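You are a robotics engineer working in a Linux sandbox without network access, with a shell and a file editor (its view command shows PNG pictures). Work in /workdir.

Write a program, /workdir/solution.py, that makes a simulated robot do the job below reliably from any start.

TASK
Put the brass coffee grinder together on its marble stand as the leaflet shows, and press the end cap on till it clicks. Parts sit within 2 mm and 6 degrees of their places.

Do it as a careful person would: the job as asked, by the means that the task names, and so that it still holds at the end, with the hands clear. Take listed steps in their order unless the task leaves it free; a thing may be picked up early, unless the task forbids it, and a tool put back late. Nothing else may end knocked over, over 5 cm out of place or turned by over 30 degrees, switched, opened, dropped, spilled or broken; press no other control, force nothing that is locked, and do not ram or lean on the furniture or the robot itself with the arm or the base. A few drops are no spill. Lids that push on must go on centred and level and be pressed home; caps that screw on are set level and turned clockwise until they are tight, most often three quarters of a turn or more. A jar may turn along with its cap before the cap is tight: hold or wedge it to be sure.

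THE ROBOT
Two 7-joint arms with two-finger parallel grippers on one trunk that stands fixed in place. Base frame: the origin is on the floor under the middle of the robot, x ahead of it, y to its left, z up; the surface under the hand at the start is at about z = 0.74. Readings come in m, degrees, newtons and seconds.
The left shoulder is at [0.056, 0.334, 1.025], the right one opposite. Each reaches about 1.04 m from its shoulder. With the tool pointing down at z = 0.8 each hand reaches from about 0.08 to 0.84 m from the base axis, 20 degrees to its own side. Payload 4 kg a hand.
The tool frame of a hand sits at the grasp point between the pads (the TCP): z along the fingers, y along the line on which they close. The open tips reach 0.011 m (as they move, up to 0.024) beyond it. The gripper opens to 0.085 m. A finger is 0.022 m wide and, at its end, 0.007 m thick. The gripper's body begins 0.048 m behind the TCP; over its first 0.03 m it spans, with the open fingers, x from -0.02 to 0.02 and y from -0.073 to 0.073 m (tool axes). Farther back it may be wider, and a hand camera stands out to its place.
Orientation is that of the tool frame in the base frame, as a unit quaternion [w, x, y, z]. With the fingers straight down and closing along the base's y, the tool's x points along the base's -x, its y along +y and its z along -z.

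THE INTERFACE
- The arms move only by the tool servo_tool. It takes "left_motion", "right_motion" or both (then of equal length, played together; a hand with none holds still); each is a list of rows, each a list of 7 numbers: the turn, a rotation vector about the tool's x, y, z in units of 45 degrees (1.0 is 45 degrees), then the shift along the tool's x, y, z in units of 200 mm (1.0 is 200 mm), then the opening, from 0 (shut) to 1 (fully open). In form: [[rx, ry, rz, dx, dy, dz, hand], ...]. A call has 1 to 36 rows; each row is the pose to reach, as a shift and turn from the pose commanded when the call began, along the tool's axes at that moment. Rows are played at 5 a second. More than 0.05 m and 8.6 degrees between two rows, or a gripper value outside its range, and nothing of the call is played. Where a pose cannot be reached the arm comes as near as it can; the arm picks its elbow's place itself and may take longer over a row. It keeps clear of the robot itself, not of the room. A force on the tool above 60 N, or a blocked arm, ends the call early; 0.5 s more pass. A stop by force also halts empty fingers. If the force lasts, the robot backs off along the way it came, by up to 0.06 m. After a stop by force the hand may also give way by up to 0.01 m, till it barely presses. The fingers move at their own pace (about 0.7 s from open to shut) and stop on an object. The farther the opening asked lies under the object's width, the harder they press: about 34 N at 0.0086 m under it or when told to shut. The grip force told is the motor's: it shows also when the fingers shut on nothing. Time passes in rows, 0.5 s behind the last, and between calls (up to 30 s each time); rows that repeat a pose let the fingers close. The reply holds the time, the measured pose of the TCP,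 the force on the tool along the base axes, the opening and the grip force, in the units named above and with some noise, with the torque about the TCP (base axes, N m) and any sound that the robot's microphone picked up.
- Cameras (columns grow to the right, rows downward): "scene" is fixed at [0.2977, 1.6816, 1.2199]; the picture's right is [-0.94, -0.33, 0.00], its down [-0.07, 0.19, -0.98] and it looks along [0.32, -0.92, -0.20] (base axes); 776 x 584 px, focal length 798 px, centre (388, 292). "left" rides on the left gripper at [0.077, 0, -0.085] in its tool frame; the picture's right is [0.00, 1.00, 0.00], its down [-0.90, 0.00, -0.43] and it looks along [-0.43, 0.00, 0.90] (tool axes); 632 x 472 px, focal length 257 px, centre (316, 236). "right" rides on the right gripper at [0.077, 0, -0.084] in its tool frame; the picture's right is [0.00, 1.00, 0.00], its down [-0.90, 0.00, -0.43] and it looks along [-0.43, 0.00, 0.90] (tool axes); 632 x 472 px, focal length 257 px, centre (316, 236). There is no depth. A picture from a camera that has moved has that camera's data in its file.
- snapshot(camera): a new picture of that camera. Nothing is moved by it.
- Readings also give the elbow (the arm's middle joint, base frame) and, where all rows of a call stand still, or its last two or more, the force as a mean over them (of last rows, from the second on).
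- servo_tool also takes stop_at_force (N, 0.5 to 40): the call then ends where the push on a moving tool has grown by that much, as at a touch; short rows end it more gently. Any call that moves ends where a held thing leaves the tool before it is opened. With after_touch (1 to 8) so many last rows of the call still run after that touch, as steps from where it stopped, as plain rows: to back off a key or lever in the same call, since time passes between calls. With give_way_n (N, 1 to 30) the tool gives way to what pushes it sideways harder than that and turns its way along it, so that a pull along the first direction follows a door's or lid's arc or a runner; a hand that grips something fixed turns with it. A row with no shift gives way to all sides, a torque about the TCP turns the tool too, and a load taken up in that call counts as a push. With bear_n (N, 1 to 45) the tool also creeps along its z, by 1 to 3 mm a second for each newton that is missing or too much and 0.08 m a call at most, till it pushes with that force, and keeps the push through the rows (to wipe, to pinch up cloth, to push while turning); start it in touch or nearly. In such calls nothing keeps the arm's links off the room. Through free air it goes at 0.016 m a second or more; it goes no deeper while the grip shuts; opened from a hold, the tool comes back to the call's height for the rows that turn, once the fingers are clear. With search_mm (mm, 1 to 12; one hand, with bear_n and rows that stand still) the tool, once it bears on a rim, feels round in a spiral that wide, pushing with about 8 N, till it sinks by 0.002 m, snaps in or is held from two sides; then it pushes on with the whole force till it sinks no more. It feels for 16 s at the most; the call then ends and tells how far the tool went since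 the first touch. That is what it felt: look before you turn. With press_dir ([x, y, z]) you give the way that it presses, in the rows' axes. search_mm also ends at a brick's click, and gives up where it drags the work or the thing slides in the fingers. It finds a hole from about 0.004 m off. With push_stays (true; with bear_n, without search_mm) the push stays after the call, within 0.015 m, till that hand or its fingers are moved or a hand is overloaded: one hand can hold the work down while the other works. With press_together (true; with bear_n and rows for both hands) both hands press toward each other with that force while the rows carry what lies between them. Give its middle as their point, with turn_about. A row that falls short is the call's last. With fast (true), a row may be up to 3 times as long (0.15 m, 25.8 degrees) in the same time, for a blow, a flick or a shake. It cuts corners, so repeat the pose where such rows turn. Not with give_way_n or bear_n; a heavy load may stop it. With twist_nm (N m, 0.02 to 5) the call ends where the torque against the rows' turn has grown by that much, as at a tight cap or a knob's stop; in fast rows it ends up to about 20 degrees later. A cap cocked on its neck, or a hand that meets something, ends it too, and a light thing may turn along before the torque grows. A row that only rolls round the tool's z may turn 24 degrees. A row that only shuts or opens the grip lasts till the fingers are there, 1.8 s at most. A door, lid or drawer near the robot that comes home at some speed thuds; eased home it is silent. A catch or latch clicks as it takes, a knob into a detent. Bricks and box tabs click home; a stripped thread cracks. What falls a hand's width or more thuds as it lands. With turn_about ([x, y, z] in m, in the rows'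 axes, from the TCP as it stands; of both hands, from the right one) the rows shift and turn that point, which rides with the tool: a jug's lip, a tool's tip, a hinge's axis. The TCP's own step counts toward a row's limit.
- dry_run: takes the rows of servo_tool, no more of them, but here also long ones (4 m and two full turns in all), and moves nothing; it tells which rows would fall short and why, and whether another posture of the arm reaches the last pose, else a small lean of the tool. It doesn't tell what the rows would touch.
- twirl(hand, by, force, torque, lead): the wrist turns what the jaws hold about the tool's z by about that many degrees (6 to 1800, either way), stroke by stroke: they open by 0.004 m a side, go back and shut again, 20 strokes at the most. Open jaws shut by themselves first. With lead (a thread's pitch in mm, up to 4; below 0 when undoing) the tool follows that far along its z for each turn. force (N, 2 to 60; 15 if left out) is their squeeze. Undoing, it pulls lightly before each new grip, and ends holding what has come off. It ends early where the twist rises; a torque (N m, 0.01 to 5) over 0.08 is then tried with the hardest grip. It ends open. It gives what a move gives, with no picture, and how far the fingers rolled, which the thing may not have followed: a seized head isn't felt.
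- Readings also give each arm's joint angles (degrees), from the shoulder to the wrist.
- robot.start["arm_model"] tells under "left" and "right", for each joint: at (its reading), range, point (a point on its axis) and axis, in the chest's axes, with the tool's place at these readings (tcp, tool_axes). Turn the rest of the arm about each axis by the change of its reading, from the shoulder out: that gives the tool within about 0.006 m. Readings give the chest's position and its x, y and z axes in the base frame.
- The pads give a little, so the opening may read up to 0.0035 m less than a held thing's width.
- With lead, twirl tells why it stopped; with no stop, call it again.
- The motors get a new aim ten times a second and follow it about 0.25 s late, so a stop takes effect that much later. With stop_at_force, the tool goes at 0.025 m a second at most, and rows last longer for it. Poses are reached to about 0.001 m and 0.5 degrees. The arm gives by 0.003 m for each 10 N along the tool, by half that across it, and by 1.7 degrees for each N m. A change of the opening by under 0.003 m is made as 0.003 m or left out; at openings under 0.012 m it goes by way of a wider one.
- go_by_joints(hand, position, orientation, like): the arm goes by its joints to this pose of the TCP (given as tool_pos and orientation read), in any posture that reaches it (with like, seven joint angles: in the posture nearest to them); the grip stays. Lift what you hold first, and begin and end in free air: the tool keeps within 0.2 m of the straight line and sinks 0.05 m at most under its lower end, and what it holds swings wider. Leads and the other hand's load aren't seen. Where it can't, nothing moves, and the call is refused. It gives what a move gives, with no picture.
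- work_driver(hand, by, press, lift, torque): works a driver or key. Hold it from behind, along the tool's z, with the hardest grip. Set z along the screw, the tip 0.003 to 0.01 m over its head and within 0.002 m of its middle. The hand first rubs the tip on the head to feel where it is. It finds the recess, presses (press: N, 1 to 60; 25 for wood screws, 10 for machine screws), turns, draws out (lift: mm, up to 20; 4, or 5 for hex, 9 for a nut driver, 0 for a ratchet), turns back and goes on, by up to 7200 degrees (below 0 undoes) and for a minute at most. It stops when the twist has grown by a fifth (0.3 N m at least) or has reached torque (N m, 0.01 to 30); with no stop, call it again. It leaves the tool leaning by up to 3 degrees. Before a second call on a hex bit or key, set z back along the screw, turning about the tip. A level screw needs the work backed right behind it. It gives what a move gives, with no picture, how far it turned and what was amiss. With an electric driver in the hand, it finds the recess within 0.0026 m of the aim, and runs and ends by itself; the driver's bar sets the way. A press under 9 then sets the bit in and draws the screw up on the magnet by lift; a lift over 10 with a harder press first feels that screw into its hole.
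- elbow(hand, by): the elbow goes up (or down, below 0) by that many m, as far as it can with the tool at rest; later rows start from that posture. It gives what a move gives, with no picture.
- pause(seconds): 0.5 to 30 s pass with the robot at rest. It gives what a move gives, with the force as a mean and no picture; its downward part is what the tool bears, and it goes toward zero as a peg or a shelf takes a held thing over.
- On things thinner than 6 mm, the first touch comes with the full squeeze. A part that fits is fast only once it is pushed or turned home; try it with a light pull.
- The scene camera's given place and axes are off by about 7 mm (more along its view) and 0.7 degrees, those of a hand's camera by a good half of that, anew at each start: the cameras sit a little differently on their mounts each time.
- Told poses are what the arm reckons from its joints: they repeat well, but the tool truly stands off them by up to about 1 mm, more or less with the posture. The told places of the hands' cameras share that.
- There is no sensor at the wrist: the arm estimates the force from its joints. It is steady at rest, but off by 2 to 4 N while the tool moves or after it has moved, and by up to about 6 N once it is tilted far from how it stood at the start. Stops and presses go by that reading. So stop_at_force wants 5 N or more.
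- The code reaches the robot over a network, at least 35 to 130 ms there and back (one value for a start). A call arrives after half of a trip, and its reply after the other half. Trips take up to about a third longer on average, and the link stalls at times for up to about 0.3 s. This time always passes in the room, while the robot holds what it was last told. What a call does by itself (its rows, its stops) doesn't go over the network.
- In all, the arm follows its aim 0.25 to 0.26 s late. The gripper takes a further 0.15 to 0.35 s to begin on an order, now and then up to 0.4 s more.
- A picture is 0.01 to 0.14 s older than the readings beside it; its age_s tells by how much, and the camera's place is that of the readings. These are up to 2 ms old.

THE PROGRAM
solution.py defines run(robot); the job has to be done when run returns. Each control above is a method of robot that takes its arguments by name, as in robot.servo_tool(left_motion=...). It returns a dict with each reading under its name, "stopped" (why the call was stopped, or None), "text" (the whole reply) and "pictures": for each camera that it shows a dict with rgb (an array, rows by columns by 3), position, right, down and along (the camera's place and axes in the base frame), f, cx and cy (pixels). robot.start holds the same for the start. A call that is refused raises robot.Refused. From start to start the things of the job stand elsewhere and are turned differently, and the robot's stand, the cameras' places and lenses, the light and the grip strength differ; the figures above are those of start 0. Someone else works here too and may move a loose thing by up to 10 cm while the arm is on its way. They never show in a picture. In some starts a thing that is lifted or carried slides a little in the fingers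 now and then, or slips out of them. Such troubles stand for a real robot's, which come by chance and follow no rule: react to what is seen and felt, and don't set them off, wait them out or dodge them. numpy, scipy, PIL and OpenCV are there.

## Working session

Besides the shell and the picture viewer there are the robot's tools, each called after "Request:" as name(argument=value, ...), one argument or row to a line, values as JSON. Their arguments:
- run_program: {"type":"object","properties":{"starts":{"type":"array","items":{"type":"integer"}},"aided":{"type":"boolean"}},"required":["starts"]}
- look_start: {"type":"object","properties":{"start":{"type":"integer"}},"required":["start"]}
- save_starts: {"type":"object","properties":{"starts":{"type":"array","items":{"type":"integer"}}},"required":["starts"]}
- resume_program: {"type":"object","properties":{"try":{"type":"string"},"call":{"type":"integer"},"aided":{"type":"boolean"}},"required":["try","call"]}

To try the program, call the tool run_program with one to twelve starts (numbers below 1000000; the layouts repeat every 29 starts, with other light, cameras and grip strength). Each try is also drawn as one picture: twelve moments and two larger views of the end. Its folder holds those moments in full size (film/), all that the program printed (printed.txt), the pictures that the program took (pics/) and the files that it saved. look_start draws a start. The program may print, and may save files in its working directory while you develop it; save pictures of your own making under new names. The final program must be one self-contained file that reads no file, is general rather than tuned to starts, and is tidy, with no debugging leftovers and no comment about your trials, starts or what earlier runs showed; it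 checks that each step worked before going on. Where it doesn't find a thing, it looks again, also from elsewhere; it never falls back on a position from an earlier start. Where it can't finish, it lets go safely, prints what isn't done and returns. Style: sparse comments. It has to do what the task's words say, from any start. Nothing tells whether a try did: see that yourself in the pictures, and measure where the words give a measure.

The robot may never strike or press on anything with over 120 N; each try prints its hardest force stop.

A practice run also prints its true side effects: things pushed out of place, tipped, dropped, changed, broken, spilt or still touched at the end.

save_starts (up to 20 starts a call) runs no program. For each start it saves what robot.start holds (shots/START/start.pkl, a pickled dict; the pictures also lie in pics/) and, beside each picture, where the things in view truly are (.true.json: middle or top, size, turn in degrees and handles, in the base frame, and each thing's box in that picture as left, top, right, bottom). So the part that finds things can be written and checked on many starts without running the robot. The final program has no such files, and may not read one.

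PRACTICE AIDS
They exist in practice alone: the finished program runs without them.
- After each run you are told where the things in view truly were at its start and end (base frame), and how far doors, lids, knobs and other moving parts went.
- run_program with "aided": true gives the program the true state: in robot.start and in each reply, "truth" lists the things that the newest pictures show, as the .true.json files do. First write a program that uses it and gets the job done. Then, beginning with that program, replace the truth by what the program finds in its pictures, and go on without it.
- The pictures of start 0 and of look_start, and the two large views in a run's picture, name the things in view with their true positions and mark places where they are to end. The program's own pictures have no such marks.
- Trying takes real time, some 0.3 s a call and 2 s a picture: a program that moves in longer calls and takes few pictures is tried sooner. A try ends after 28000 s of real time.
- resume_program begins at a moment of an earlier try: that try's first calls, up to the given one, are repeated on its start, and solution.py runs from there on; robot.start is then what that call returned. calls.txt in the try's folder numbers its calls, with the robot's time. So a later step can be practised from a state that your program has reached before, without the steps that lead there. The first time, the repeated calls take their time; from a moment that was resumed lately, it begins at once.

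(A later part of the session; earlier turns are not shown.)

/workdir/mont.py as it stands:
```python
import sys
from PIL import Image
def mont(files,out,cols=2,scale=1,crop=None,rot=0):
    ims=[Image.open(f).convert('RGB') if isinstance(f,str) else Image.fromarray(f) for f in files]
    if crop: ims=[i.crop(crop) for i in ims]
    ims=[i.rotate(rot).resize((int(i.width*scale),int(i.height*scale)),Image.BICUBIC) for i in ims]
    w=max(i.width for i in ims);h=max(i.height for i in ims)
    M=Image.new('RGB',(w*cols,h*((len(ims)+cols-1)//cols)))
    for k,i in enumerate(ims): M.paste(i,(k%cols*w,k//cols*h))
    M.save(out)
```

```bash
cd /workdir && cat src/f_arm.py src/g_rig.py
```

```text
# The arms

class Chain:
    """An arm's kinematics, for many postures at once."""

    def __init__(self, start, name):
        model, chest = start["arm_model"][name], Pose(start["chest position"], np.transpose(start["chest axes"]))
        self.zero, self.limits = np.array(model["at"]), np.array(model["range"])
        self.points, self.axes = chest.to_world(np.array(model["point"])), unit(np.array(model["axis"])) @ chest.R.T
        self.tool = chest @ Pose(model["tcp"], np.transpose(model["tool_axes"]))
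        self.shoulder = self.points[1]

    def forward(self, q):
        """Tool places and axes, and each joint's point and axis."""
        R, shift, points, axes = np.tile(np.eye(3), (len(q), 1, 1)), 0, [], []
        for point, axis, change in zip(self.points, self.axes, (q - self.zero).T):
            points.append(R @ point + shift)
            axes.append(R @ axis)
            R = R @ spin(axis, change)
            shift = points[-1] - R @ point
        return R @ self.tool.p + shift, R @ self.tool.R, np.stack(points, 1), np.stack(axes, 1)

    def refine(self, p, R, q, rounds=25):
        """Postures near q that reach the poses with the third joint kept, and whether they do."""
        q, free = np.array(q, float), [0, 1, 3, 4, 5, 6]
        misses, active = np.ones(len(q)), np.arange(len(q))
        for _ in range(rounds):
            at, axes_at, points, axes = self.forward(q[active])
            error = np.c_[p[active] - at, 0.3 * rotvec(R[active] @ axes_at.transpose(0, 2, 1))]
            misses[active] = np.linalg.norm(error, axis=1)
            go_on = misses[active] > 0.3 * MM
            J = np.concatenate([np.cross(axes, at[:, None] - points), 0.3 * axes], 2)[go_on][:, free]
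            active = active[go_on]
            if not len(active):
                break
            step = np.linalg.solve(J @ J.transpose(0, 2, 1) + 2e-4 * np.eye(6), J @ error[go_on, :, None])[..., 0]
            q[np.ix_(active, free)] += np.degrees(step / np.maximum(1, np.abs(step).max(1, keepdims=True) / 0.6))
        return q, misses < MM

    def strain(self, q):
        """A cost that grows near joint limits and singular postures."""
        room = np.minimum(q - self.limits[:, 0], self.limits[:, 1] - q)
        room[:, 5] = np.minimum(room[:, 5], np.abs(q[:, 5]) - 3)
        room[:, 3] -= 6
        return np.where(room.min(1) > 5, (np.maximum(0, 30 - room) ** 2).sum(1) / 400, np.inf)

    def solve(self, poses, side, now):
        """For each pose the easiest posture to get to from now, and its cost."""
        swivels = np.array([-25, -55, 5])
        p = np.repeat([pose.p for pose in poses], len(swivels), 0)
        R = np.repeat([pose.R for pose in poses], len(swivels), 0)
        out = p - 0.31 * R[:, :, 2] - self.shoulder
        radial = side * np.degrees(np.arctan2(out[:, 1], out[:, 0]))
        heading = side * np.degrees(np.arctan2(-R[:, 0, 1], R[:, 1, 1]))
        q = np.tile([0.0, 35, 0, 80, 0, 60, 0], (len(p), 1))
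        q[:, 2] = np.tile(swivels, len(poses))
        q[:, 0], q[:, 6] = -radial - 0.5 * q[:, 2], wrap(180 + radial - heading)
        q, reached = self.refine(p, R, q)
        flipped = wrap(q[:, 5]) < 0
        q[flipped, 4:] = q[flipped, 4:] * [1, -1, 1] + [180, 0, 180]
        if flipped.any():
            q[flipped], reached[flipped] = self.refine(p[flipped], R[flipped], q[flipped], 8)
        q = wrap(q)
        cost = self.strain(q) + np.abs(q[:, 2] - swivels[0]) / 80 + np.abs(q - now).max(1) / 150
        cost += np.maximum(0, np.abs(q[:, 4]) - 70) / 60 + (q[:, 6] > 60)
        cost = np.where(reached & (q[:, 1] > -30), cost, np.inf).reshape(len(poses), -1)
        best = cost.argmin(1) + len(swivels) * np.arange(len(poses))
        return q[best], cost.min(1)

    def follow(self, q, poses):
        """The postures that carry on from q through the poses, or None."""
        path = [q]
        for pose in poses:
            q, reached = self.refine(pose.p[None], pose.R[None], path[-1][None])
            if not reached[0] or np.isinf(self.strain(q)[0]) or np.abs(q[0] - path[-1]).max() > 70:
                return None
            path.append(q[0])
        return path[1:]


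class Arm:
    def __init__(self, start, name):
        self.name, self.side = name, 1 if name == "left" else -1
        self.chain, self.mount = Chain(start, name), MOUNT
        self.opening, self.middle = FULL_OPEN, 0.0
        self.held, self.in_hand = None, None
        self.read(start)

    def read(self, reply):
        w, x, y, z = reply[self.name + "_orientation"]
        self.tool = Pose(reply[self.name + "_tool_pos"], Rotation.from_quat([x, y, z, w]).as_matrix())
        self.q = np.array(reply[self.name + "_joint angles"], float)
        self.width = reply[self.name + "_grip_width"]
        self.force = np.array(reply[self.name + "_contact_force"], float)

    def solve(self, poses):
        """Postures and costs; reaching over to the other arm's side of the work costs more."""
        postures, costs = self.chain.solve(poses, self.side, self.q)
        back = np.array([pose.to_world(np.array([0.04, 0, -0.2]))[1] for pose in poses])
        return postures, costs + np.maximum(0, 0.03 - self.side * (back - self.middle)) / 0.06

    def rows(self, path, step, hold):
        """Servo rows along straight lines through the poses."""
        rows, last, back = [], self.tool, self.tool.inverse()
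        for pose in path:
            turned = np.degrees(np.linalg.norm(rotvec(last.R.T @ pose.R)))
            count = int(max(np.linalg.norm(pose.p - last.p) / step, turned / 7.5)) + 1
            for k in range(1, count + 1):
                local = back @ last.blend(pose, k / count)
                rows.append([*np.degrees(rotvec(local.R)) / 45, *local.p / 0.2, self.opening / FULL_OPEN])
            last = pose
        return np.array(rows + rows[-1:] * hold).tolist()

    def links(self, q):
        """Points along the middle of the forearm and wrist."""
        joints = self.chain.forward(np.atleast_2d(q))[2]
        t = np.linspace(0, 1, 5)[:, None, None]
        return np.vstack([joints[:, 3] + t * (joints[:, 5] - joints[:, 3]),
                          joints[:, 5] + t * (joints[:, 6] - joints[:, 5])]).transpose(1, 0, 2)
CORNERS = np.array(list(itertools.product((-1, 1), repeat=3)))
HEADINGS = np.arange(-180, 180, 15)


class Rig:
    """Both arms, and what is known of the things they move among."""

    def __init__(self, robot):
        self.robot = robot
        self.arms = [Arm(robot.start, name) for name in ("left", "right")]
        self.things, self.parking = {}, False
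        self.clutter = np.zeros((0, 3))

    def other(self, arm):
        return self.arms[arm is self.arms[0]]

    def call(self, control, **arguments):
        try:
            reply = getattr(self.robot, control)(**arguments)
        except self.robot.Refused as refusal:
            raise Trouble(f"{control} was refused: {refusal}")
        for arm in self.arms:
            arm.read(reply)
        return reply

    def check_hold(self, arm):
        if arm.held and arm.width < arm.held.width - 0.005:
            step, arm.held = arm.held, None
            self.things.pop(step.part, None)
            raise Trouble(f"the {step.part.name} slipped out of the fingers")

    def finish(self, arm, reply):
        """Ends a move through free air, which nothing should have stopped."""
        if reply["stopped"]:
            self.call("pause", seconds=1.0)
        self.check_hold(arm)
        if reply["stopped"]:
            raise Trouble(f"the {arm.name} arm was stopped: {reply['stopped']}")

    def servo(self, arm, rows, **options):
        motion, other = {arm.name + "_motion": rows}, self.other(arm)
        if np.any(np.array(rows)[:, :6]) and not self.apart(arm, arm.q, other.q, 0.3) and not self.parking:
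            text = self.robot.dry_run(**motion)["text"]
            if "other arm" in text:
                self.note(text)
                self.park(other)
        reply = self.call("servo_tool", **motion, **options)
        if any("out of reach" in key for key in reply):
            self.check_hold(arm)
            raise Trouble(f"the {arm.name} arm fell short")
        return reply

    def move(self, arm, *path, step=0.03):
        path = list(path)
        while len(arm.rows(path, step, 1)) > 36:
            self.move(arm, path.pop(0) if len(path) > 1 else arm.tool.blend(path[0], 0.5), step=step)
        self.finish(arm, self.servo(arm, arm.rows(path, step, 1)))

    def feel(self, arm, goal, force=6, step=0.003):
        """Goes straight to the goal or to a touch; returns the way that was left."""
        step = max(step, np.linalg.norm(goal.p - arm.tool.p) / 33)
        reply = self.servo(arm, arm.rows([goal], step, 1), stop_at_force=force)
        if reply["stopped"]:
            self.call("pause", seconds=0.6)
        self.check_hold(arm)
        return np.linalg.norm(goal.p - arm.tool.p)

    def grip(self, arm, opening):
        arm.opening = min(opening, FULL_OPEN)
        self.servo(arm, [[0.0] * 6 + [arm.opening / FULL_OPEN]] * 3)

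    def look(self, arm):
        picture = self.robot.snapshot(camera=arm.name)["pictures"][arm.name]
        return View(picture, arm.tool @ arm.mount, [(a.tool, a.width) for a in self.arms])

    def floor(self, points):
        if BOARD not in self.things:
            return np.full(np.shape(points)[:-1], TABLE + BOARD.height)
        inside = np.abs(self.things[BOARD].to_local(points)[..., :2]) < BOARD.boxes[1][0, :2]
        return TABLE + BOARD.height * inside.all(-1)

    def obstacles(self, *but):
        hulls = [pose.to_world(shape.hull) for shape, pose in self.things.items() if shape not in but]
        return np.vstack(hulls + [self.clutter])

    def occluders(self, *but):
        return [(shape, pose) for shape, pose in self.things.items() if shape not in but + (BOARD,)]

    def gap(self, tool, width, points, load=None, far=0.03):
        """How near a hand, or its load, comes to the points or to the surface below."""
        centres, halves = hand_boxes(width)
        halves[4:] += 3 * MM
        bodies = [(tool, centres, halves)] + ([(tool @ load[1], *load[0].boxes)] if load else [])
        least = far
        for pose, centres, halves in bodies:
            corners = pose.to_world(centres[:, None] + halves[:, None] * CORNERS)
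            least = min(least, box_gap(pose.to_local(points), centres, halves, far),
                        (corners[..., 2] - self.floor(corners)).min() + 1.3 * MM)
        return least

    def hand_points(self, tool, width):
        return tool.to_world(np.vstack([box_edges(*box, 0.02) for box in zip(*hand_boxes(width))]))

    def apart(self, arm, q, other_q, margin=0.14):
        """Whether the forearms and wrists keep clear of each other."""
        mine, theirs = arm.links(q).reshape(-1, 1, 3), self.other(arm).links(other_q).reshape(-1, 3)
        return np.linalg.norm(mine - theirs, axis=2).min() > margin

    def route(self, arm, goal, posture, mind_other=True):
        """A clear way to the goal: straight out, across by the joints through some postures, straight in."""
        other, points = self.other(arm), self.obstacles()
        if mind_other:
            points = np.vstack([points, self.hand_points(other.tool, other.width)])
        load = (arm.held.part, arm.in_hand) if arm.held else None
        width = arm.width if arm.held else max(arm.width, arm.opening)

        def gap(tool):
            return self.gap(tool, width, points, load)

        def exits(tool, q):
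            """Poses that a straight line reaches: its length, the pose, its posture and its gap."""
            inward, margin = unit(flat(arm.chain.shoulder - tool.p)), min(0.012, gap(tool) - 3 * MM)
            out = [(0, tool, q, gap(tool))]
            for k, way in enumerate((EZ, EZ + 0.6 * inward, EZ + 1.5 * inward - tool.axis, -tool.axis)):
                last = q
                for length in np.arange(1, 9) * 0.035:
                    end = tool + length * unit(way)
                    postures = arm.chain.follow(last, [end])
                    if not postures or min(gap(end), gap(end + -0.017 * unit(way))) < margin:
                        break
                    last = postures[0]
                    out.append((length + 0.02 * k, end, last, gap(end)))
            return sorted(out, key=lambda option: option[0])

        def clear(a, b):
            sweep = np.linspace(a[2], b[2], int(np.abs(b[2] - a[2]) @ [4, 3, 3, 3, 2, 2, 1] / 8) + 3)
            p, R, _, _ = arm.chain.forward(sweep)
            margins = np.min([end[3] - 4 * MM + 0.2 * np.linalg.norm(p - end[1].p, axis=1) for end in (a, b)], 0)
            return ((not mind_other or self.apart(arm, sweep, other.q)) and p[:, 0].min() > 0.25
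                    and all(gap(Pose(p[k], R[k])) > min(0.025, margins[k]) for k in np.argsort(p[:, 2])))

        starts, ends = exits(arm.tool, arm.q), exits(goal, posture)
        pairs = sorted(itertools.product(starts, ends), key=lambda pair: pair[0][0] + pair[1][0])
        for a, b in pairs[:40] + pairs[40:400:6]:
            if clear(a, b):
                return a[1], [b[2]]
        for elbow in (75, 95):
            q = np.r_[(arm.q[0] + posture[0]) / 2, 15, -25, elbow, (arm.q[4:] + posture[4:]) / 2]
            via = 0, Pose(*[value[0] for value in arm.chain.forward(q[None])[:2]]), q, 0.03
            a, b = (next((end for end in side if clear(end, via)), None) for side in (starts, ends))
            if a and b:
                return a[1], [q, b[2]]
        return None

    def travel(self, arm, goal, posture=None):
        """Takes a hand through free air to the goal, clearing the other one away if need be."""
        if posture is None:
            (posture,), (cost,) = arm.solve([goal])
            if np.isinf(cost):
                raise Trouble(f"the {arm.name} arm cannot reach there")
        route = self.route(arm, goal, posture) if self.apart(arm, posture, self.other(arm).q, 0.19) or self.parking else None
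        if route is None and not self.parking:
            self.park(self.other(arm))
            route = self.route(arm, goal, posture)
        if route is None:
            raise Trouble(f"the {arm.name} arm has no clear way")
        start, postures = route
        if np.linalg.norm(start.p - arm.tool.p) > 2 * MM or (not arm.held and abs(arm.width - arm.opening) > 0.004):
            self.move(arm, start, step=0.04)
        for q in postures:
            self.swing_to(arm, q)
        if np.linalg.norm(goal.p - arm.tool.p) > 2 * MM or angle(goal.axis, arm.tool.axis) > 1:
            self.move(arm, goal, step=0.04)

    def swing_to(self, arm, posture):
        """Goes by the joints, in stages where the tool would stray far from a straight line."""
        sweep = np.linspace(arm.q, posture, 2 * int(np.abs(posture - arm.q).max() / 30) + 3)
        p, R, _, _ = arm.chain.forward(sweep)
        if np.abs(posture - arm.q).max() < 5:
            return self.move(arm, Pose(p[-1], R[-1]))
        astray = np.linalg.norm(p - np.linspace(p[0], p[-1], len(p)), axis=1).max()
        if astray > 0.15 or p[:, 2].min() < min(p[0, 2], p[-1, 2]) - 0.035:
            self.swing_to(arm, sweep[len(sweep) // 2])
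            return self.swing_to(arm, posture)
        x, y, z, w = Rotation.from_matrix(R[-1]).as_quat().tolist()
        try:
            reply = self.call("go_by_joints", hand=arm.name, position=p[-1].tolist(), orientation=[w, x, y, z],
                              like=posture.tolist())
        except Trouble:
            self.move(arm, *[Pose(*pose) for pose in zip(p[1:], R[1:])])
        else:
            self.finish(arm, reply)

    def park(self, arm):
        self.parking = True
        try:
            self.travel(arm, Pose([0.42, 0.42 * arm.side, 1.06], leaning(-80 * arm.side, 0)))
        finally:
            self.parking = False

    def vantages(self, arm, target, distances, slants):
        """Tool poses whose camera sees the target, at (elevation, lean) slants, with postures and costs."""
        tools, costs = [], []
        for k, distance in enumerate(distances):
            for (n, (elevation, lean)), heading in itertools.product(enumerate(slants), HEADINGS):
                R = leaning(heading, lean)
                eye = target - distance * (spin(EZ, heading) @ spin(EY, elevation) @ EX)
                tools.append(Pose(eye - R @ arm.mount.p, R))
                costs.append(0.4 * k + 0.2 * n)
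        postures, strain = arm.solve(tools)
        return tools, postures, strain + costs

    def view_from(self, arm, target, distances, slants, across=None, busy=()):
        """Brings a camera to see the target, if asked across a direction and clear of the other hand's work."""
        tools, postures, costs = self.vantages(arm, target, distances, slants)
        if across is not None:
            costs = costs + [3 * (unit(flat(target - t.to_world(arm.mount.p))) @ across) ** 2 for t in tools]
        points = np.vstack([self.obstacles()] + [self.hand_points(tool, width) for tool, width, _ in busy])
        for k in np.argsort(costs)[:np.isfinite(costs).sum()]:
            if (self.gap(tools[k], FULL_OPEN, points) > 0.02
                    and (not busy or self.apart(arm, postures[k], [q for *_, q in busy]))
                    and self.route(arm, tools[k], postures[k], mind_other=False)):
                arm.opening = FULL_OPEN
                self.travel(arm, tools[k], postures[k])
                return True
        return False
```

```bash
cd /workdir && cat src/h_plan.py src/i_find.py aid.py
```

```text
LEANS = (0, 15, 30, 45, 60, 75, 90, 105, 120, 135, 150, 165, 180, -15, -30, -45, -60, -75, -90, -120, -150)
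BACK_OFF = 0.065


def pad_places(step, lean):
    """Places (ahead of the axis, up it) for the tips' middle, with the worth and the depth of each grip."""
    low, high = step.band
    ups = np.arange(low - 0.008, high + 0.0081, max(0.5 * MM, (high - low) / 16))
    places = np.array(list(itertools.product(np.arange(-14, 14.1, 1) * MM, ups)))
    R = leaning(0, lean)[[0, 2]]
    touch = np.stack([0 * places[:, :1] + np.zeros(16), np.linspace(low, high, 16) + 0 * places[:, :1]], -1)
    across, along = np.moveaxis((touch - places[:, None]) @ R[:, [0, 2]], -1, 0)
    margin = np.minimum(0.011 - np.abs(across), np.minimum(-along, 0.035 + along))
    worth = np.minimum(1, np.clip(margin / 0.004, 0, 1).mean(1) * (high - low) / min(high - low, 0.018))
    worth = worth + 0.2 * np.minimum(margin.max(1), 0.009) / 0.009 - np.abs(places[:, 1] - low) * 0.5
    order = np.argsort(-worth)[:(margin.max(1) > 1.2 * MM).sum()]
    return places[order], worth[order], places[order, 1] - 0.011 * abs(np.sin(np.radians(lean)))


class Planner(Rig):
    """Chooses grasps, and the poses in which a held part is put down."""

    def grasps(self, step, pose, to_seat):
        """Tool poses in the part's frame that keep the hand off the surface, with their costs."""
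        centres, halves = hand_boxes(step.width)
        halves[4:] += 3 * MM
        corners = (centres[:, None] + halves[:, None] * CORNERS).reshape(-1, 3) - fingertip(step.width) * EZ
        out = []
        for lean in LEANS:
            places, worth, lowest = pad_places(step, lean)
            if to_seat:
                places, worth = places[lowest >= step.lowest], worth[lowest >= step.lowest]
            for heading in HEADINGS:
                R = leaning(heading, lean)
                if (pose.R @ R)[2, 2] > -0.2:
                    continue
                tips = places[:, :1] * toward(heading) + places[:, 1:] * EZ
                hand = corners @ (pose.R @ R).T
                hand = pose.to_world(tips)[:, None] + hand[hand[:, 2] < hand[:, 2].min() + 0.013]
                free = np.flatnonzero((hand[..., 2] - self.floor(hand)).min(1) > 1.25 * MM)
                if len(free):
                    k = free[0]
                    cost = 3 * (1.2 - worth[k]) + (abs(lean - step.lean) / 45 + (lean < 0)) * to_seat
                    key = lean, tuple(places[k].round(4)), heading % step.period if step.period else 0
                    out.append((cost, Pose(tips[k] - fingertip(step.width) * R[:, 2], R), key))
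        return out

    def can_take(self, step, pose, grasp, points):
        tool, own = pose @ grasp, grasp.to_local(step.part.hull)
        centres, halves = hand_boxes(step.width)
        if box_gap(own, centres[4:], halves[4:]) < 3 * MM or box_gap(own, centres[:4], halves[:4]) < -0.6 * MM:
            return False
        if self.gap(tool, step.width, points) < 2.5 * MM:
            return False
        points = np.vstack([points, pose.to_world(step.part.hull)])
        return all(self.gap(tool + -back * tool.axis, step.wide, points) > 2.5 * MM + back / 8
                   for back in np.linspace(0, BACK_OFF, 4))

    def choose_grasp(self, step, pose, destination):
        """The best hand, grasp and posture for which destination(arm, part in hand) finds a way."""
        grasps = self.grasps(step, pose, destination == self.seating)
        if not grasps:
            return None
        tools, options = [pose @ grasp for _, grasp, _ in grasps], []
        for arm in self.arms:
            postures, strain = arm.solve(tools)
            options += [(strain[k] + grasps[k][0], k, arm, postures[k]) for k in np.flatnonzero(np.isfinite(strain))]
        points, takeable, ways, best, least = self.obstacles(step.part), {}, {}, None, np.inf
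        for cost, k, arm, posture in sorted(options, key=lambda option: option[0]):
            if cost + 0.2 > least:
                break
            _, grasp, key = grasps[k]
            if k not in takeable:
                takeable[k] = self.can_take(step, pose, grasp, points)
            if not takeable[k]:
                continue
            if (arm, key) not in ways:
                ways[arm, key] = destination(arm, step, grasp.inverse())
            way = ways[arm, key]
            if way and cost + way[0] < least:
                near = tools[k] + -BACK_OFF * tools[k].axis
                postures = arm.chain.follow(posture, [near, tools[k] + 0.04 * EZ])
                if postures:
                    best, least = (arm, grasp, near, postures[0]), cost + way[0]
        return best

    def seat(self, step):
        return self.things[STAND] + step.seat * EZ

    def clear_height(self, step):
        """How far over its seat a part's foot is clear of all that stands on the stand."""
        tip = STEPS[2].seat + SPINDLE.height if STEPS.index(step) > 2 else step.entry
        return tip + 0.012 - step.seat

    def lowering(self, arm, step, in_hand, parts, rise, points, extra=0.0):
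        """Of the part's poses, the easiest that the hand can come down to and leave: cost, pose, postures."""
        tools = [part @ in_hand.inverse() for part in parts]
        postures, costs = arm.solve([tool + rise * EZ for tool in tools])
        costs = costs + extra + arm.solve(tools)[1] / 2
        for k in np.argsort(costs)[:np.isfinite(costs).sum()]:
            tool, loose = tools[k], step.width + 0.014
            left = np.vstack([points, parts[k].to_world(step.part.hull)])
            if (all(self.gap(tool + h * EZ, step.width, points) > 0.3 * MM for h in np.linspace(0, rise, 7))
                    and self.gap(tool, loose, points) > 2 * MM
                    and all(self.gap(tool + -b * tool.axis, loose, left) > 2 * MM for b in (0.02, 0.04, BACK_OFF))):
                path = arm.chain.follow(postures[k], [tool + rise / 2 * EZ, tool, tool + -BACK_OFF * tool.axis])
                if path:
                    return costs[k], parts[k], [postures[k]] + path
        return None

    def seating(self, arm, step, in_hand):
        """A way to bring the held part down on its seat. The crank is to point to the right."""
        seat = self.seat(step) + step.drop * EZ
        if step.period:
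            yaws = -90 + np.arange(0, 360, step.period)
        else:
            yaws = HEADINGS - bearing(np.cross(EZ, in_hand.R[1]))
        parts = [Pose(seat.p, spin(EZ, yaw)) for yaw in yaws]
        return self.lowering(arm, step, in_hand, parts, self.clear_height(step) + 0.012, self.obstacles(step.part))

    def free_spots(self, step, near):
        """Level places with room for the hand, the nearest first."""
        spots = np.array([[x, y, 0] for x in np.arange(0.40, 0.76, 0.02) for y in np.arange(-0.44, 0.45, 0.02)])
        spots[:, 2] = self.floor(spots)
        reach = np.abs(step.part.hull[:, :2]).max() + 0.025
        level = np.all([self.floor(spots + reach * toward(h)) == spots[:, 2] for h in range(0, 360, 45)], 0)
        points = self.obstacles(step.part, BOARD)[::5, :2]
        room = np.array([np.linalg.norm(points - spot[:2], axis=1).min() for spot in spots])
        cost = np.linalg.norm(flat(spots - near), axis=1) + 6 * np.maximum(0, 0.11 - room) + abs(spots[:, 0] - 0.56)
        usable = level & (room > reach + 0.02)
        return spots[usable][np.argsort(cost[usable])]

    def resting(self, arm, step, in_hand, spots):
        """A way to put the held part down on a free spot, as nearly upright as the hand allows."""
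        closing, points = unit(flat(in_hand.R[1])), self.obstacles(step.part)
        for tilt in (0, 12, 25, 40, 55, 70, 90):
            for spot in spots:
                parts = []
                for sign in (1, -1)[:1 + (tilt > 0)]:
                    R = spin(closing, sign * tilt)
                    foot = spot + (0.5 * MM - (step.part.hull @ R[2]).min()) * EZ
                    if (R @ in_hand.R.T)[2, 2] < -0.15:
                        parts += [Pose(foot, spin(EZ, yaw) @ R) for yaw in HEADINGS]
                way = parts and self.lowering(arm, step, in_hand, parts, 0.04, points, tilt / 8)
                if way:
                    return way
        return None
class Finder(Planner):
    def calibrate(self):
        for arm in self.arms:
            arm.mount, _ = calibrate([View(self.robot.start["pictures"][arm.name], MOUNT)])

    def note(self, *a):
        pass
import pickle as _pickle, time as _time, traceback as _tb
np.set_printoptions(precision=2, suppress=True, linewidth=200)
_NAMES = dict(zip(['marble stand','grinder cup','black bearing','burr spindle','burr ring','grinder barrel','copper bearing','domed lid','red collar','grinder crank','end cap'], ORDER))
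class Logged(Job):
    def __init__(self, robot):
        self.truth = {}; self.clock = 0; self.log = []; self.tag = ''; self.ncall = 0
        outer = self
        class R:
            Refused = robot.Refused; start = robot.start
            def __getattr__(s, name):
                def f(**k):
                    r = getattr(robot, name)(**k); outer.ncall += 1
                    outer.clock = r.get('clock', outer.clock); outer.seen(r)
                    if r.get('stopped') or any('reach' in key and 'every row' not in key for key in r) or 'sound' in r['text'] or 'heard' in r['text']:
                        outer.note('  reply', name, r.get('stopped'), [(key, r[key]) for key in r if not key.startswith(('left_','right_','chest','pictures','truth','text','clock','stopped'))])
                    return r
                return f
        super().__init__(R()); self.seen(robot.start)
    def seen(self, r):
        t = r.get('truth') or []
        self.fresh = {x['name']: x for x in (t if isinstance(t, list) else t['things'])}
        self.truth.update(self.fresh)
    def note(self, *a):
        if a[0] == 'compare':
            _, view, guide, held, gs, hs = a
            a = ('  cmp', 'guide', guide*1000, 'held-guide', (held.p-guide)*1000, 'axis', np.degrees(held.axis[:2]), 'scores %.2f %.2f' % (gs, hs))
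        print(f'[{self.ncall} {self.clock:.0f}s]', *a, flush=True)
    def look(self, arm):
        v = super().look(arm)
        import traceback
        self.log.append(dict(n=self.ncall, tag=[f.name for f in traceback.extract_stack()[-4:-1]], arm=arm.name, png=cv2.imencode('.png', v.rgb)[1], f=v.f,
            cam=(v.camera.p, v.camera.R), hands=[(t.p, t.R, w) for t, w in v.hands], truth=dict(self.fresh),
            things={s.name: (p.p, p.R) for s, p in self.things.items()}, placed=[s.name for s in self.placed],
            held=[(a.name, a.held.part.name, a.in_hand.p, a.in_hand.R) for a in self.arms if a.held]))
        return v
    def let_go(self, arm, pose):
        name = arm.held.part.name
        super().let_go(arm, pose)
        if self.truth:
            self.look(arm); self.look(self.other(arm))
            key = [k for k, s in _NAMES.items() if s.name == name][0]
            self.note('released', name, 'expected', pose.p*1000, 'truth', self.truth.get(key), 'stand', self.truth['marble stand']['centre'])
    def call(self, *a, **k):
        self.nc = getattr(self, 'nc', 0) + 1
        if self.errors > 3: raise KeyboardInterrupt
        return super().call(*a, **k)
    errors = 0
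    def fit_part(self, step):
        self.note('=====', step.part.name)
        super().fit_part(step)
class Aided(Logged):
    def tpose(self, shape):
        t = self.truth[[k for k, s in _NAMES.items() if s is shape][0]]
        c = np.array(t['centre']); R = spin(EZ, t['yaw'] if shape in (CRANK, SPINDLE) else 0)
        if t['tilt'] > 1:
            R = spin(EY, -t['tilt']) @ R
            return Pose(c - R @ shape.middle, R)
        c[2] = t['foot_top_z'][0]
        return Pose(c - R @ [0.032 * (shape is CRANK), 0, 0], R)
    def survey(self):
        self.calibrate()
        for a in self.arms: self.park(a)
        for s in ORDER: self.things[s] = self.tpose(s)
        sp = self.things[SPINDLE].p
        self.things[BOARD] = Pose([sp[0]+0.015, sp[1]+0.16, TABLE]); self.things[HOLDER] = Pose([sp[0], sp[1], 0.752])
    def locate(self, shape):
        if shape not in self.things:
            for a in self.arms: self.look(a)
            self.robot.snapshot(camera='scene')
            self.things[shape] = self.tpose(shape)
        return self.things[shape]
    def confirm(self, shape, arm):
        self.look(arm); self.things[shape] = self.tpose(shape)
        return self.things[shape]
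_init = Trouble.__init__
def _count(s, *a):
    Logged.errors += 1; _init(s, *a)
Trouble.__init__ = _count
def run(robot):
    job = (Aided if AIDED else Logged)(robot)
    try: job.work()
    except BaseException: print(_tb.format_exc())
    _pickle.dump(job.log, open('log.pkl', 'wb'))
    print('cpu', _time.process_time())
```

```bash
cd /workdir && cat src/j_job.py dev.py ed.py
```

```text
LOW_SLANTS = ((20, 35), (30, 25), (20, 50), (35, 10))


def fuse(values, views, points):
    """The level vector that best fits what each view shows of it; a view is surest across its line of sight."""
    total, weight = np.zeros(2), np.zeros((2, 2))
    for value, view, point in zip(values, views, points):
        sight = (point - view.camera.p)[:2]
        W = (np.eye(2) - 0.97 * np.outer(unit(sight), unit(sight))) / (sight @ sight) ** 2
        total, weight = total + W @ value[:2], weight + W
    return np.r_[np.linalg.solve(weight, total), np.mean([value[2] for value in values])]


class Job(Finder):
    def __init__(self, robot):
        super().__init__(robot)
        self.placed = [STAND]

    def watch_seat(self, arm, step, in_hand, seated, postures):
        """Has the other hand's camera look across the seat, if there is room for it."""
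        tool, lift = seated @ in_hand.inverse(), self.clear_height(step)
        busy = [(tool + lift * EZ, step.width, postures[0]), (tool, step.wide, postures[2]),
                (tool + -BACK_OFF * tool.axis, step.wide, postures[3])]
        target = self.things[STAND].p + step.entry * EZ
        across = unit(flat(target - tool.to_world(arm.mount.p)))
        helper = self.other(arm)
        sight = target - helper.tool.to_world(helper.mount.p)
        points = np.vstack([self.hand_points(tool, width) for tool, width, _ in busy])
        if (np.linalg.norm(sight) < 0.29 and abs(unit(flat(sight)) @ across) < 0.7 and helper.width > 0.07
                and angle(sight, (helper.tool @ helper.mount).axis) < 22 and -0.6 < unit(sight)[2] < -0.1
                and self.gap(helper.tool, helper.width, points) > 0.015 and self.apart(helper, helper.q, postures)):
            return True
        return self.view_from(helper, target, (0.19, 0.23, 0.28), LOW_SLANTS, across, busy)

    def take(self, step, arm, grasp, pose):
        tool = pose @ grasp
        self.move(arm, tool + -0.022 * tool.axis)
        left = self.feel(arm, tool, force=8, step=0.005)
        if left < 3 * MM:
            self.grip(arm, 0)
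        if left >= 3 * MM or abs(arm.width - step.width + MM) > 3.5 * MM:
            self.grip(arm, step.wide)
            self.move(arm, arm.tool + -BACK_OFF * arm.tool.axis)
            raise Trouble(f"the fingers did not close on the {step.part.name}")
        in_hand = arm.tool.inverse() @ pose
        in_hand.p[1] = 0
        arm.held, arm.in_hand = step, in_hand
        del self.things[step.part]
        self.move(arm, arm.tool + 0.04 * EZ, step=0.015)
        self.measure_hold(arm)

    def hold_freedom(self, arm):
        axes = arm.tool.R
        return np.vstack([freedom([3, 0.6, 3], 0, 0, axes), freedom(0, [1, 5], 1, axes)])

    def fit_held(self, arm, view, expected, reach=4):
        """The held part's pose; it can have slid, or turned about the line the fingers close on."""
        part, free = arm.held.part, self.hold_freedom(arm)
        others, pivot = self.occluders(), arm.in_hand.to_local(EZ * 0.015)
        shifts, best, most = grid((reach, 0, reach), 0.7, arm.tool.R), expected, -np.inf
        for degrees in (0, -4, 4, -9, 9, -16, 16)[:3 if reach < 5 else None]:
            turned = moved(expected, np.r_[0, 0, 0, np.radians(degrees) * arm.tool.R[:, 1]], expected.to_world(pivot))
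            scores = slide([view], part, turned, shifts, others) * (1 - 0.004 * abs(degrees))
            scores *= 1 - 0.03 * np.linalg.norm(shifts, axis=1) / MM
            if scores.max() > most:
                best, most = turned + shifts[scores.argmax()], scores.max()
        pose = fit([view], part, best, free, others, (3, 2, 1.5), pivot, expected)
        return pose, sum(support([view], part, pose, others))

    def measure_hold(self, arm):
        pose, score = self.fit_held(arm, self.look(arm), arm.tool @ arm.in_hand, reach=8)
        if score > 0.25:
            arm.in_hand = arm.tool.inverse() @ pose

    def fit_guide(self, view, shape, others):
        pose, shifts = self.things[shape], grid((5, 5, 2), 0.8)
        scores = slide([view], shape, pose, shifts, others) * (1 - 0.15 * (shifts ** 2 @ [1, 1, 4]) / 0.005 ** 2 / 2)
        slender = shape is SPINDLE
        free = freedom([2, 2, 1], 0.6 * slender, 8 * slender)
        pose = fit([view], shape, pose + shifts[scores.argmax()], free, others, (3, 2, 1.5))
        return pose, sum(support([view], shape, pose, others))

    def compare(self, arm, step, watchers):
        """Sees where the seat is and, from that, where the held part is. Returns the seat."""
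        expected = arm.tool @ arm.in_hand
        depth = step.entry - (self.things[step.guide].p - self.things[STAND].p)[2]
        views, guides, gaps, axes = [], [], [], []
        for watcher in watchers:
            view = self.look(watcher)
            guide, guide_score = self.fit_guide(view, step.guide, self.occluders(step.guide) + [(step.part, expected)])
            guide = guide.to_world(depth * EZ)
            shift = guide - guides[0] if guides else 0
            held, held_score = self.fit_held(arm, view, expected + shift)
            self.note('compare', view, guide, held, guide_score, held_score)
            if min(guide_score, held_score) > 0.2:
                views, guides = views + [view], guides + [guide]
                gaps, axes = gaps + [held.p - guide], axes + [held.axis]
        if not views:
            raise Trouble(f"the seat of the {step.part.name} is not to be seen")
        guide, axis = fuse(guides, views, guides), unit(fuse(axes, views, guides))
        guide[2] = self.things[STAND].p[2] + step.entry
        held = Pose(guide + fuse(gaps, views, guides), swing(expected.axis, axis) @ expected.R)
        arm.in_hand = arm.tool.inverse() @ held
        return guide + (step.seat - step.entry) * EZ

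    def align(self, arm, step, seated, watchers):
        """Hovers just over the seat's mouth until part and seat are in line; returns the seated pose."""
        hover = (step.entry - step.seat + 0.007) * EZ
        for _ in range(4):
            seated = Pose(self.compare(arm, step, watchers), seated.R)
            held = arm.tool @ arm.in_hand
            miss = np.linalg.norm(flat(held.p - seated.p))
            self.note('align', (held.p - seated.p - hover) * 1000, held.tilt)
            if miss < 0.7 * MM and held.tilt < 1:
                break
            self.move(arm, (seated + hover) @ arm.in_hand.inverse())
        return seated

    def let_go(self, arm, pose):
        step, arm.held = arm.held, None
        self.things[step.part] = pose
        self.grip(arm, step.width + 0.014)
        self.move(arm, arm.tool + -BACK_OFF * arm.tool.axis, step=0.02)

    def insert(self, arm, step):
        way = self.seating(arm, step, arm.in_hand)
        if way is None:
            return self.put_down(arm)
        _, seated, postures = way
        seated = seated + -step.drop * EZ
        watchers = [arm] + [self.other(arm)] * self.watch_seat(arm, step, arm.in_hand, seated, postures)

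        def tool_at(height):
            return (seated + height * EZ) @ arm.in_hand.inverse()

        clear, hover = self.clear_height(step), step.entry - step.seat + 0.007
        self.travel(arm, tool_at(clear + 0.012), postures[0])
        self.measure_hold(arm)
        self.move(arm, tool_at(clear + 0.005))
        for attempt in range(4):
            if self.feel(arm, tool_at(hover), step=0.005) < 2.5 * MM:
                seated = self.align(arm, step, seated, watchers)
                if step.part is CAP:
                    return self.press(arm, step, seated)
                left = self.feel(arm, tool_at(step.drop), step=0.002)
                self.note('left', left * 1000, arm.force)
                for force in (15, 30, 45):
                    height = (arm.tool @ arm.in_hand).p[2] - seated.p[2]
                    if step.drop + 1.2 * MM < height < step.entry - step.seat - 2 * MM:
                        self.bear(arm, force)
                        self.note('height', ((arm.tool @ arm.in_hand).p - seated.p) * 1000)
                if (arm.tool @ arm.in_hand).p[2] - seated.p[2] < step.drop + 1.8 * MM or attempt == 1:
                    self.let_go(arm, seated)
                    self.placed.append(step.part)
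                    return
            height = (arm.tool @ arm.in_hand).p[2] - seated.p[2]
            self.move(arm, arm.tool + (max(hover, height + 0.007) - height) * EZ, step=0.01)
            self.measure_hold(arm)
        self.move(arm, arm.tool + (clear + 0.012 - (arm.tool @ arm.in_hand).p[2] + seated.p[2]) * EZ, step=0.01)
        raise Trouble(f"the {step.part.name} does not go down on its seat")

    def bear(self, arm, force):
        rows = [[0.0] * 6 + [arm.opening / FULL_OPEN]] * 8
        reply = self.servo(arm, rows, bear_n=force, press_dir=(-arm.tool.R[2]).tolist())
        self.note('bear', force, reply['text'].replace('\n', ' | '))
        return reply

    def press(self, arm, step, seated):
        goal = (seated + -0.006 * EZ) @ arm.in_hand.inverse()
        left = self.feel(arm, goal, step=0.002)
        self.note('cap touch', left, arm.force)
        for force in (15, 30, 45):
            reply = self.bear(arm, force)
            self.note('height', ((arm.tool @ arm.in_hand).p - seated.p) * 1000)
            if 'click' in reply['text']:
                break
        self.let_go(arm, seated)
        self.placed.append(step.part)

    def put_down(self, arm):
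        step = arm.held
        way = self.resting(arm, step, arm.in_hand, self.free_spots(step, arm.tool.p)[:60:6])
        if way is None:
            raise Trouble(f"there is no place to put the {step.part.name} down")
        _, pose, postures = way
        self.travel(arm, (pose + 0.04 * EZ) @ arm.in_hand.inverse(), postures[0])
        self.measure_hold(arm)
        self.feel(arm, pose @ arm.in_hand.inverse())
        self.let_go(arm, arm.tool @ arm.in_hand)

    def fetch(self, step):
        """Picks the part up; returns the hand, and whether its grip will do for the seat."""
        for _ in range(5):
            pose = self.locate(step.part)
            plan = self.choose_grasp(step, pose, self.seating)
            direct = plan is not None
            if not direct:
                spots = self.free_spots(step, pose.p)[:24:8]
                plan = self.choose_grasp(step, pose, lambda *hold: self.resting(*hold, spots))
            if plan is None:
                raise Trouble(f"the {step.part.name} cannot be gripped where it lies")
            arm, grasp, near, posture = plan
            self.note('plan', step.part.name, arm.name, direct, angle(grasp.axis, -EZ), posture)
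            arm.opening = step.wide
            self.travel(arm, near, posture)
            seen = self.confirm(step.part, arm)
            if seen is not None and np.linalg.norm(seen.p - pose.p) < 0.008 and angle(seen.axis, pose.axis) < 8:
                self.take(step, arm, grasp, seen)
                return arm, direct
        raise Trouble(f"the {step.part.name} is never where it was last seen")

    def fit_part(self, step):
        for attempt in range(8):
            try:
                arm = next((a for a in self.arms if a.held), None)
                arm, direct = (arm, attempt % 3 < 2) if arm else self.fetch(step)
                if direct:
                    self.insert(arm, step)
                else:
                    self.put_down(arm)
            except Trouble as trouble:
                print("Trying again:", trouble)
            if step.part in self.placed:
                return
        raise Trouble(f"the {step.part.name} could not be fitted")

    def level_stand(self):
        """Draws a stand that rests on the board's edge wholly onto the board, or off it, by its recess."""
        for _ in range(4):
            stand, board = self.locate(STAND), self.things[BOARD]
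            local = board.to_local(stand.p)
            inside = BOARD.boxes[1][0, :2] - np.abs(local[:2])
            k = inside.argmin()
            inward, depth = -np.sign(local[k]) * board.R[:, k], inside[k]
            if stand.tilt < 2 and not -STAND.radius + MM < depth < 0.012:
                self.things[STAND] = Pose([*stand.p[:2], self.floor(stand.p)])
                return
            ends = [stand.p + (goal - depth) * inward for goal in (0.017, -STAND.radius - 0.003)]
            points = self.obstacles(STAND, BOARD)[:, :2]
            costs = [np.linalg.norm(end - stand.p) + (np.linalg.norm(points - end[:2], axis=1).min() < 0.066) for end in ends]
            self.drag_stand(stand, ends[int(np.argmin(costs))])
        raise Trouble("the stand does not stand level")

    def drag_stand(self, stand, end):
        way, tip = unit(flat(end - stand.p)), fingertip(0)
        first = stand.to_world(0.021 * EZ)
        last = np.r_[end[:2], self.floor(end) + (0.021 if self.floor(end) > TABLE else 0.025)] + 0.0105 * way
        points, options = self.obstacles(STAND), []
        for arm in self.arms:
            tools = [Pose(first - tip * R[:, 2], R) for R in (leaning(h, lean) for lean in (0, 10) for h in HEADINGS)]
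            postures, costs = arm.solve([tool + 0.06 * EZ for tool in tools])
            options += [(c, arm, t, q) for c, t, q in zip(costs, tools, postures) if np.isfinite(c)]
        for _, arm, tool, posture in sorted(options, key=lambda option: option[0]):
            path = [tool + 0.06 * EZ, tool, tool + (last - first)]
            if all(self.gap(pose, 0, points) > 0.006 for pose in path) and arm.chain.follow(posture, path):
                arm.opening = 0.03
                self.travel(arm, path[0], posture)
                seen = self.confirm(STAND, arm)
                if seen is None or np.linalg.norm(seen.p - stand.p) > 0.008:
                    return
                self.grip(arm, 0)
                if self.feel(arm, tool + (seen.p - stand.p), step=0.005) < 3 * MM:
                    self.feel(arm, path[2], force=25)
                    self.move(arm, arm.tool + -0.006 * way)
                    self.things[STAND] = Pose(np.r_[end[:2], self.floor(end)])
                self.move(arm, arm.tool + 0.07 * EZ)
                self.grip(arm, FULL_OPEN)
                self.confirm(STAND, arm)
                return
        raise Trouble("the stand's recess is out of reach")

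    def work(self):
        self.survey()
        for arm in self.arms:
            arm.middle = self.things[STAND].p[1]
        self.level_stand()
        for step in STEPS:
            self.fit_part(step)
        for arm in self.arms:
            self.park(arm)


def run(robot):
    Job(robot).work()
import pickle,glob,json,time,sys
for f in sorted(glob.glob('/workdir/src/[a-z]_*.py')): exec(compile(open(f).read(),f,'exec'))
from mont import mont
np.set_printoptions(precision=2,suppress=True,linewidth=170)
def start(s): return pickle.load(open(f'/workdir/shots/{s}/start.pkl','rb'))
def quatR(q): return Rotation.from_quat([q[1],q[2],q[3],q[0]]).as_matrix()
def campose(c): 
    return Pose(c['position'],Rotation.from_matrix(np.array([c['right'],c['down'],c['along']]).T).as_matrix())
NAMES=dict(zip(['marble stand','grinder cup','black bearing','burr spindle','burr ring','grinder barrel','copper bearing','domed lid','red collar','grinder crank','end cap'],ORDER))
def overlay(view,items,scale=4,pad=12,others=(),gamma=0.7,size=None,box=None):
    P=[visible_outline(view,s,p,[o for o in others if o[0] is not s],2.0) for s,p in items]
    uv=np.vstack([view.project(p[0]) for p in P]); w=np.hstack([p[2] for p in P])
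    if len(uv)==0: return np.zeros((10,10,3),np.uint8)
    lo=np.maximum(0,uv.min(0)-pad).astype(int); hi=np.minimum(view.rgb.shape[1::-1],uv.max(0)+pad).astype(int)
    if box is not None: lo,hi=np.array(box[:2]),np.array(box[2:])
    if size: scale=size/max(hi-lo)
    im=cv2.resize((255*(view.rgb[lo[1]:hi[1],lo[0]:hi[0]]/255)**gamma).astype(np.uint8),None,fx=scale,fy=scale,interpolation=cv2.INTER_CUBIC)
    for u,ww in zip(uv,w): cv2.circle(im,tuple(np.round(((u-lo+0.5)*scale-0.5)*16).astype(int)),12,(0,255,0) if ww>0.6 else (255,0,255),-1,cv2.LINE_8,4)
    return im
def label(im,t):
    im=np.ascontiguousarray(im); cv2.putText(im,t,(2,12),0,0.42,(0,0,0),3); cv2.putText(im,t,(2,12),0,0.42,(255,255,255),1); return im
SHAPES={s.name:s for s in ORDER+[BOARD,HOLDER]}
def logof(run): 
    f=glob.glob(f'/workdir/runs/{run:03d}_*/log.pkl')[0]; return pickle.load(open(f,'rb'))
def viewof(l):
    rgb=cv2.imdecode(l['png'],1)
    return View(dict(rgb=rgb,f=l['f'],cx=316,cy=236),Pose(*l['cam']),[(Pose(p,R),w) for p,R,w in l['hands']])
def itemsof(l):
    it={SHAPES[n]:Pose(*p) for n,p in l['things'].items()}
    for a,n,p,R in l['held']: it[SHAPES[n]]=Pose(*l['hands'][a=='right'][:2])@Pose(p,R)
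    return it
def listing(log):
    for l in log: print(l['n'],l['arm'],l['tag'],[(h[1],(h[2]*1000).round(1),np.degrees(h[3][:,2]).round(1)) for h in l['held']])
def sub(f,a,b,n=1):
    f=f if '/' in f or f.endswith('.py') else __import__('glob').glob(f'/workdir/src/{f}_*.py')[0]
    s=open(f).read(); assert a in s,(f,a); open(f,'w').write(s.replace(a,b) if n==0 else s.replace(a,b,n))
def between(f,a,b,new):
    f=f if '/' in f or f.endswith('.py') else __import__('glob').glob(f'/workdir/src/{f}_*.py')[0]
    s=open(f).read(); i=s.index(a); j=s.index(b,i) if b else len(s); open(f,'w').write(s[:i]+new+s[j:])
```

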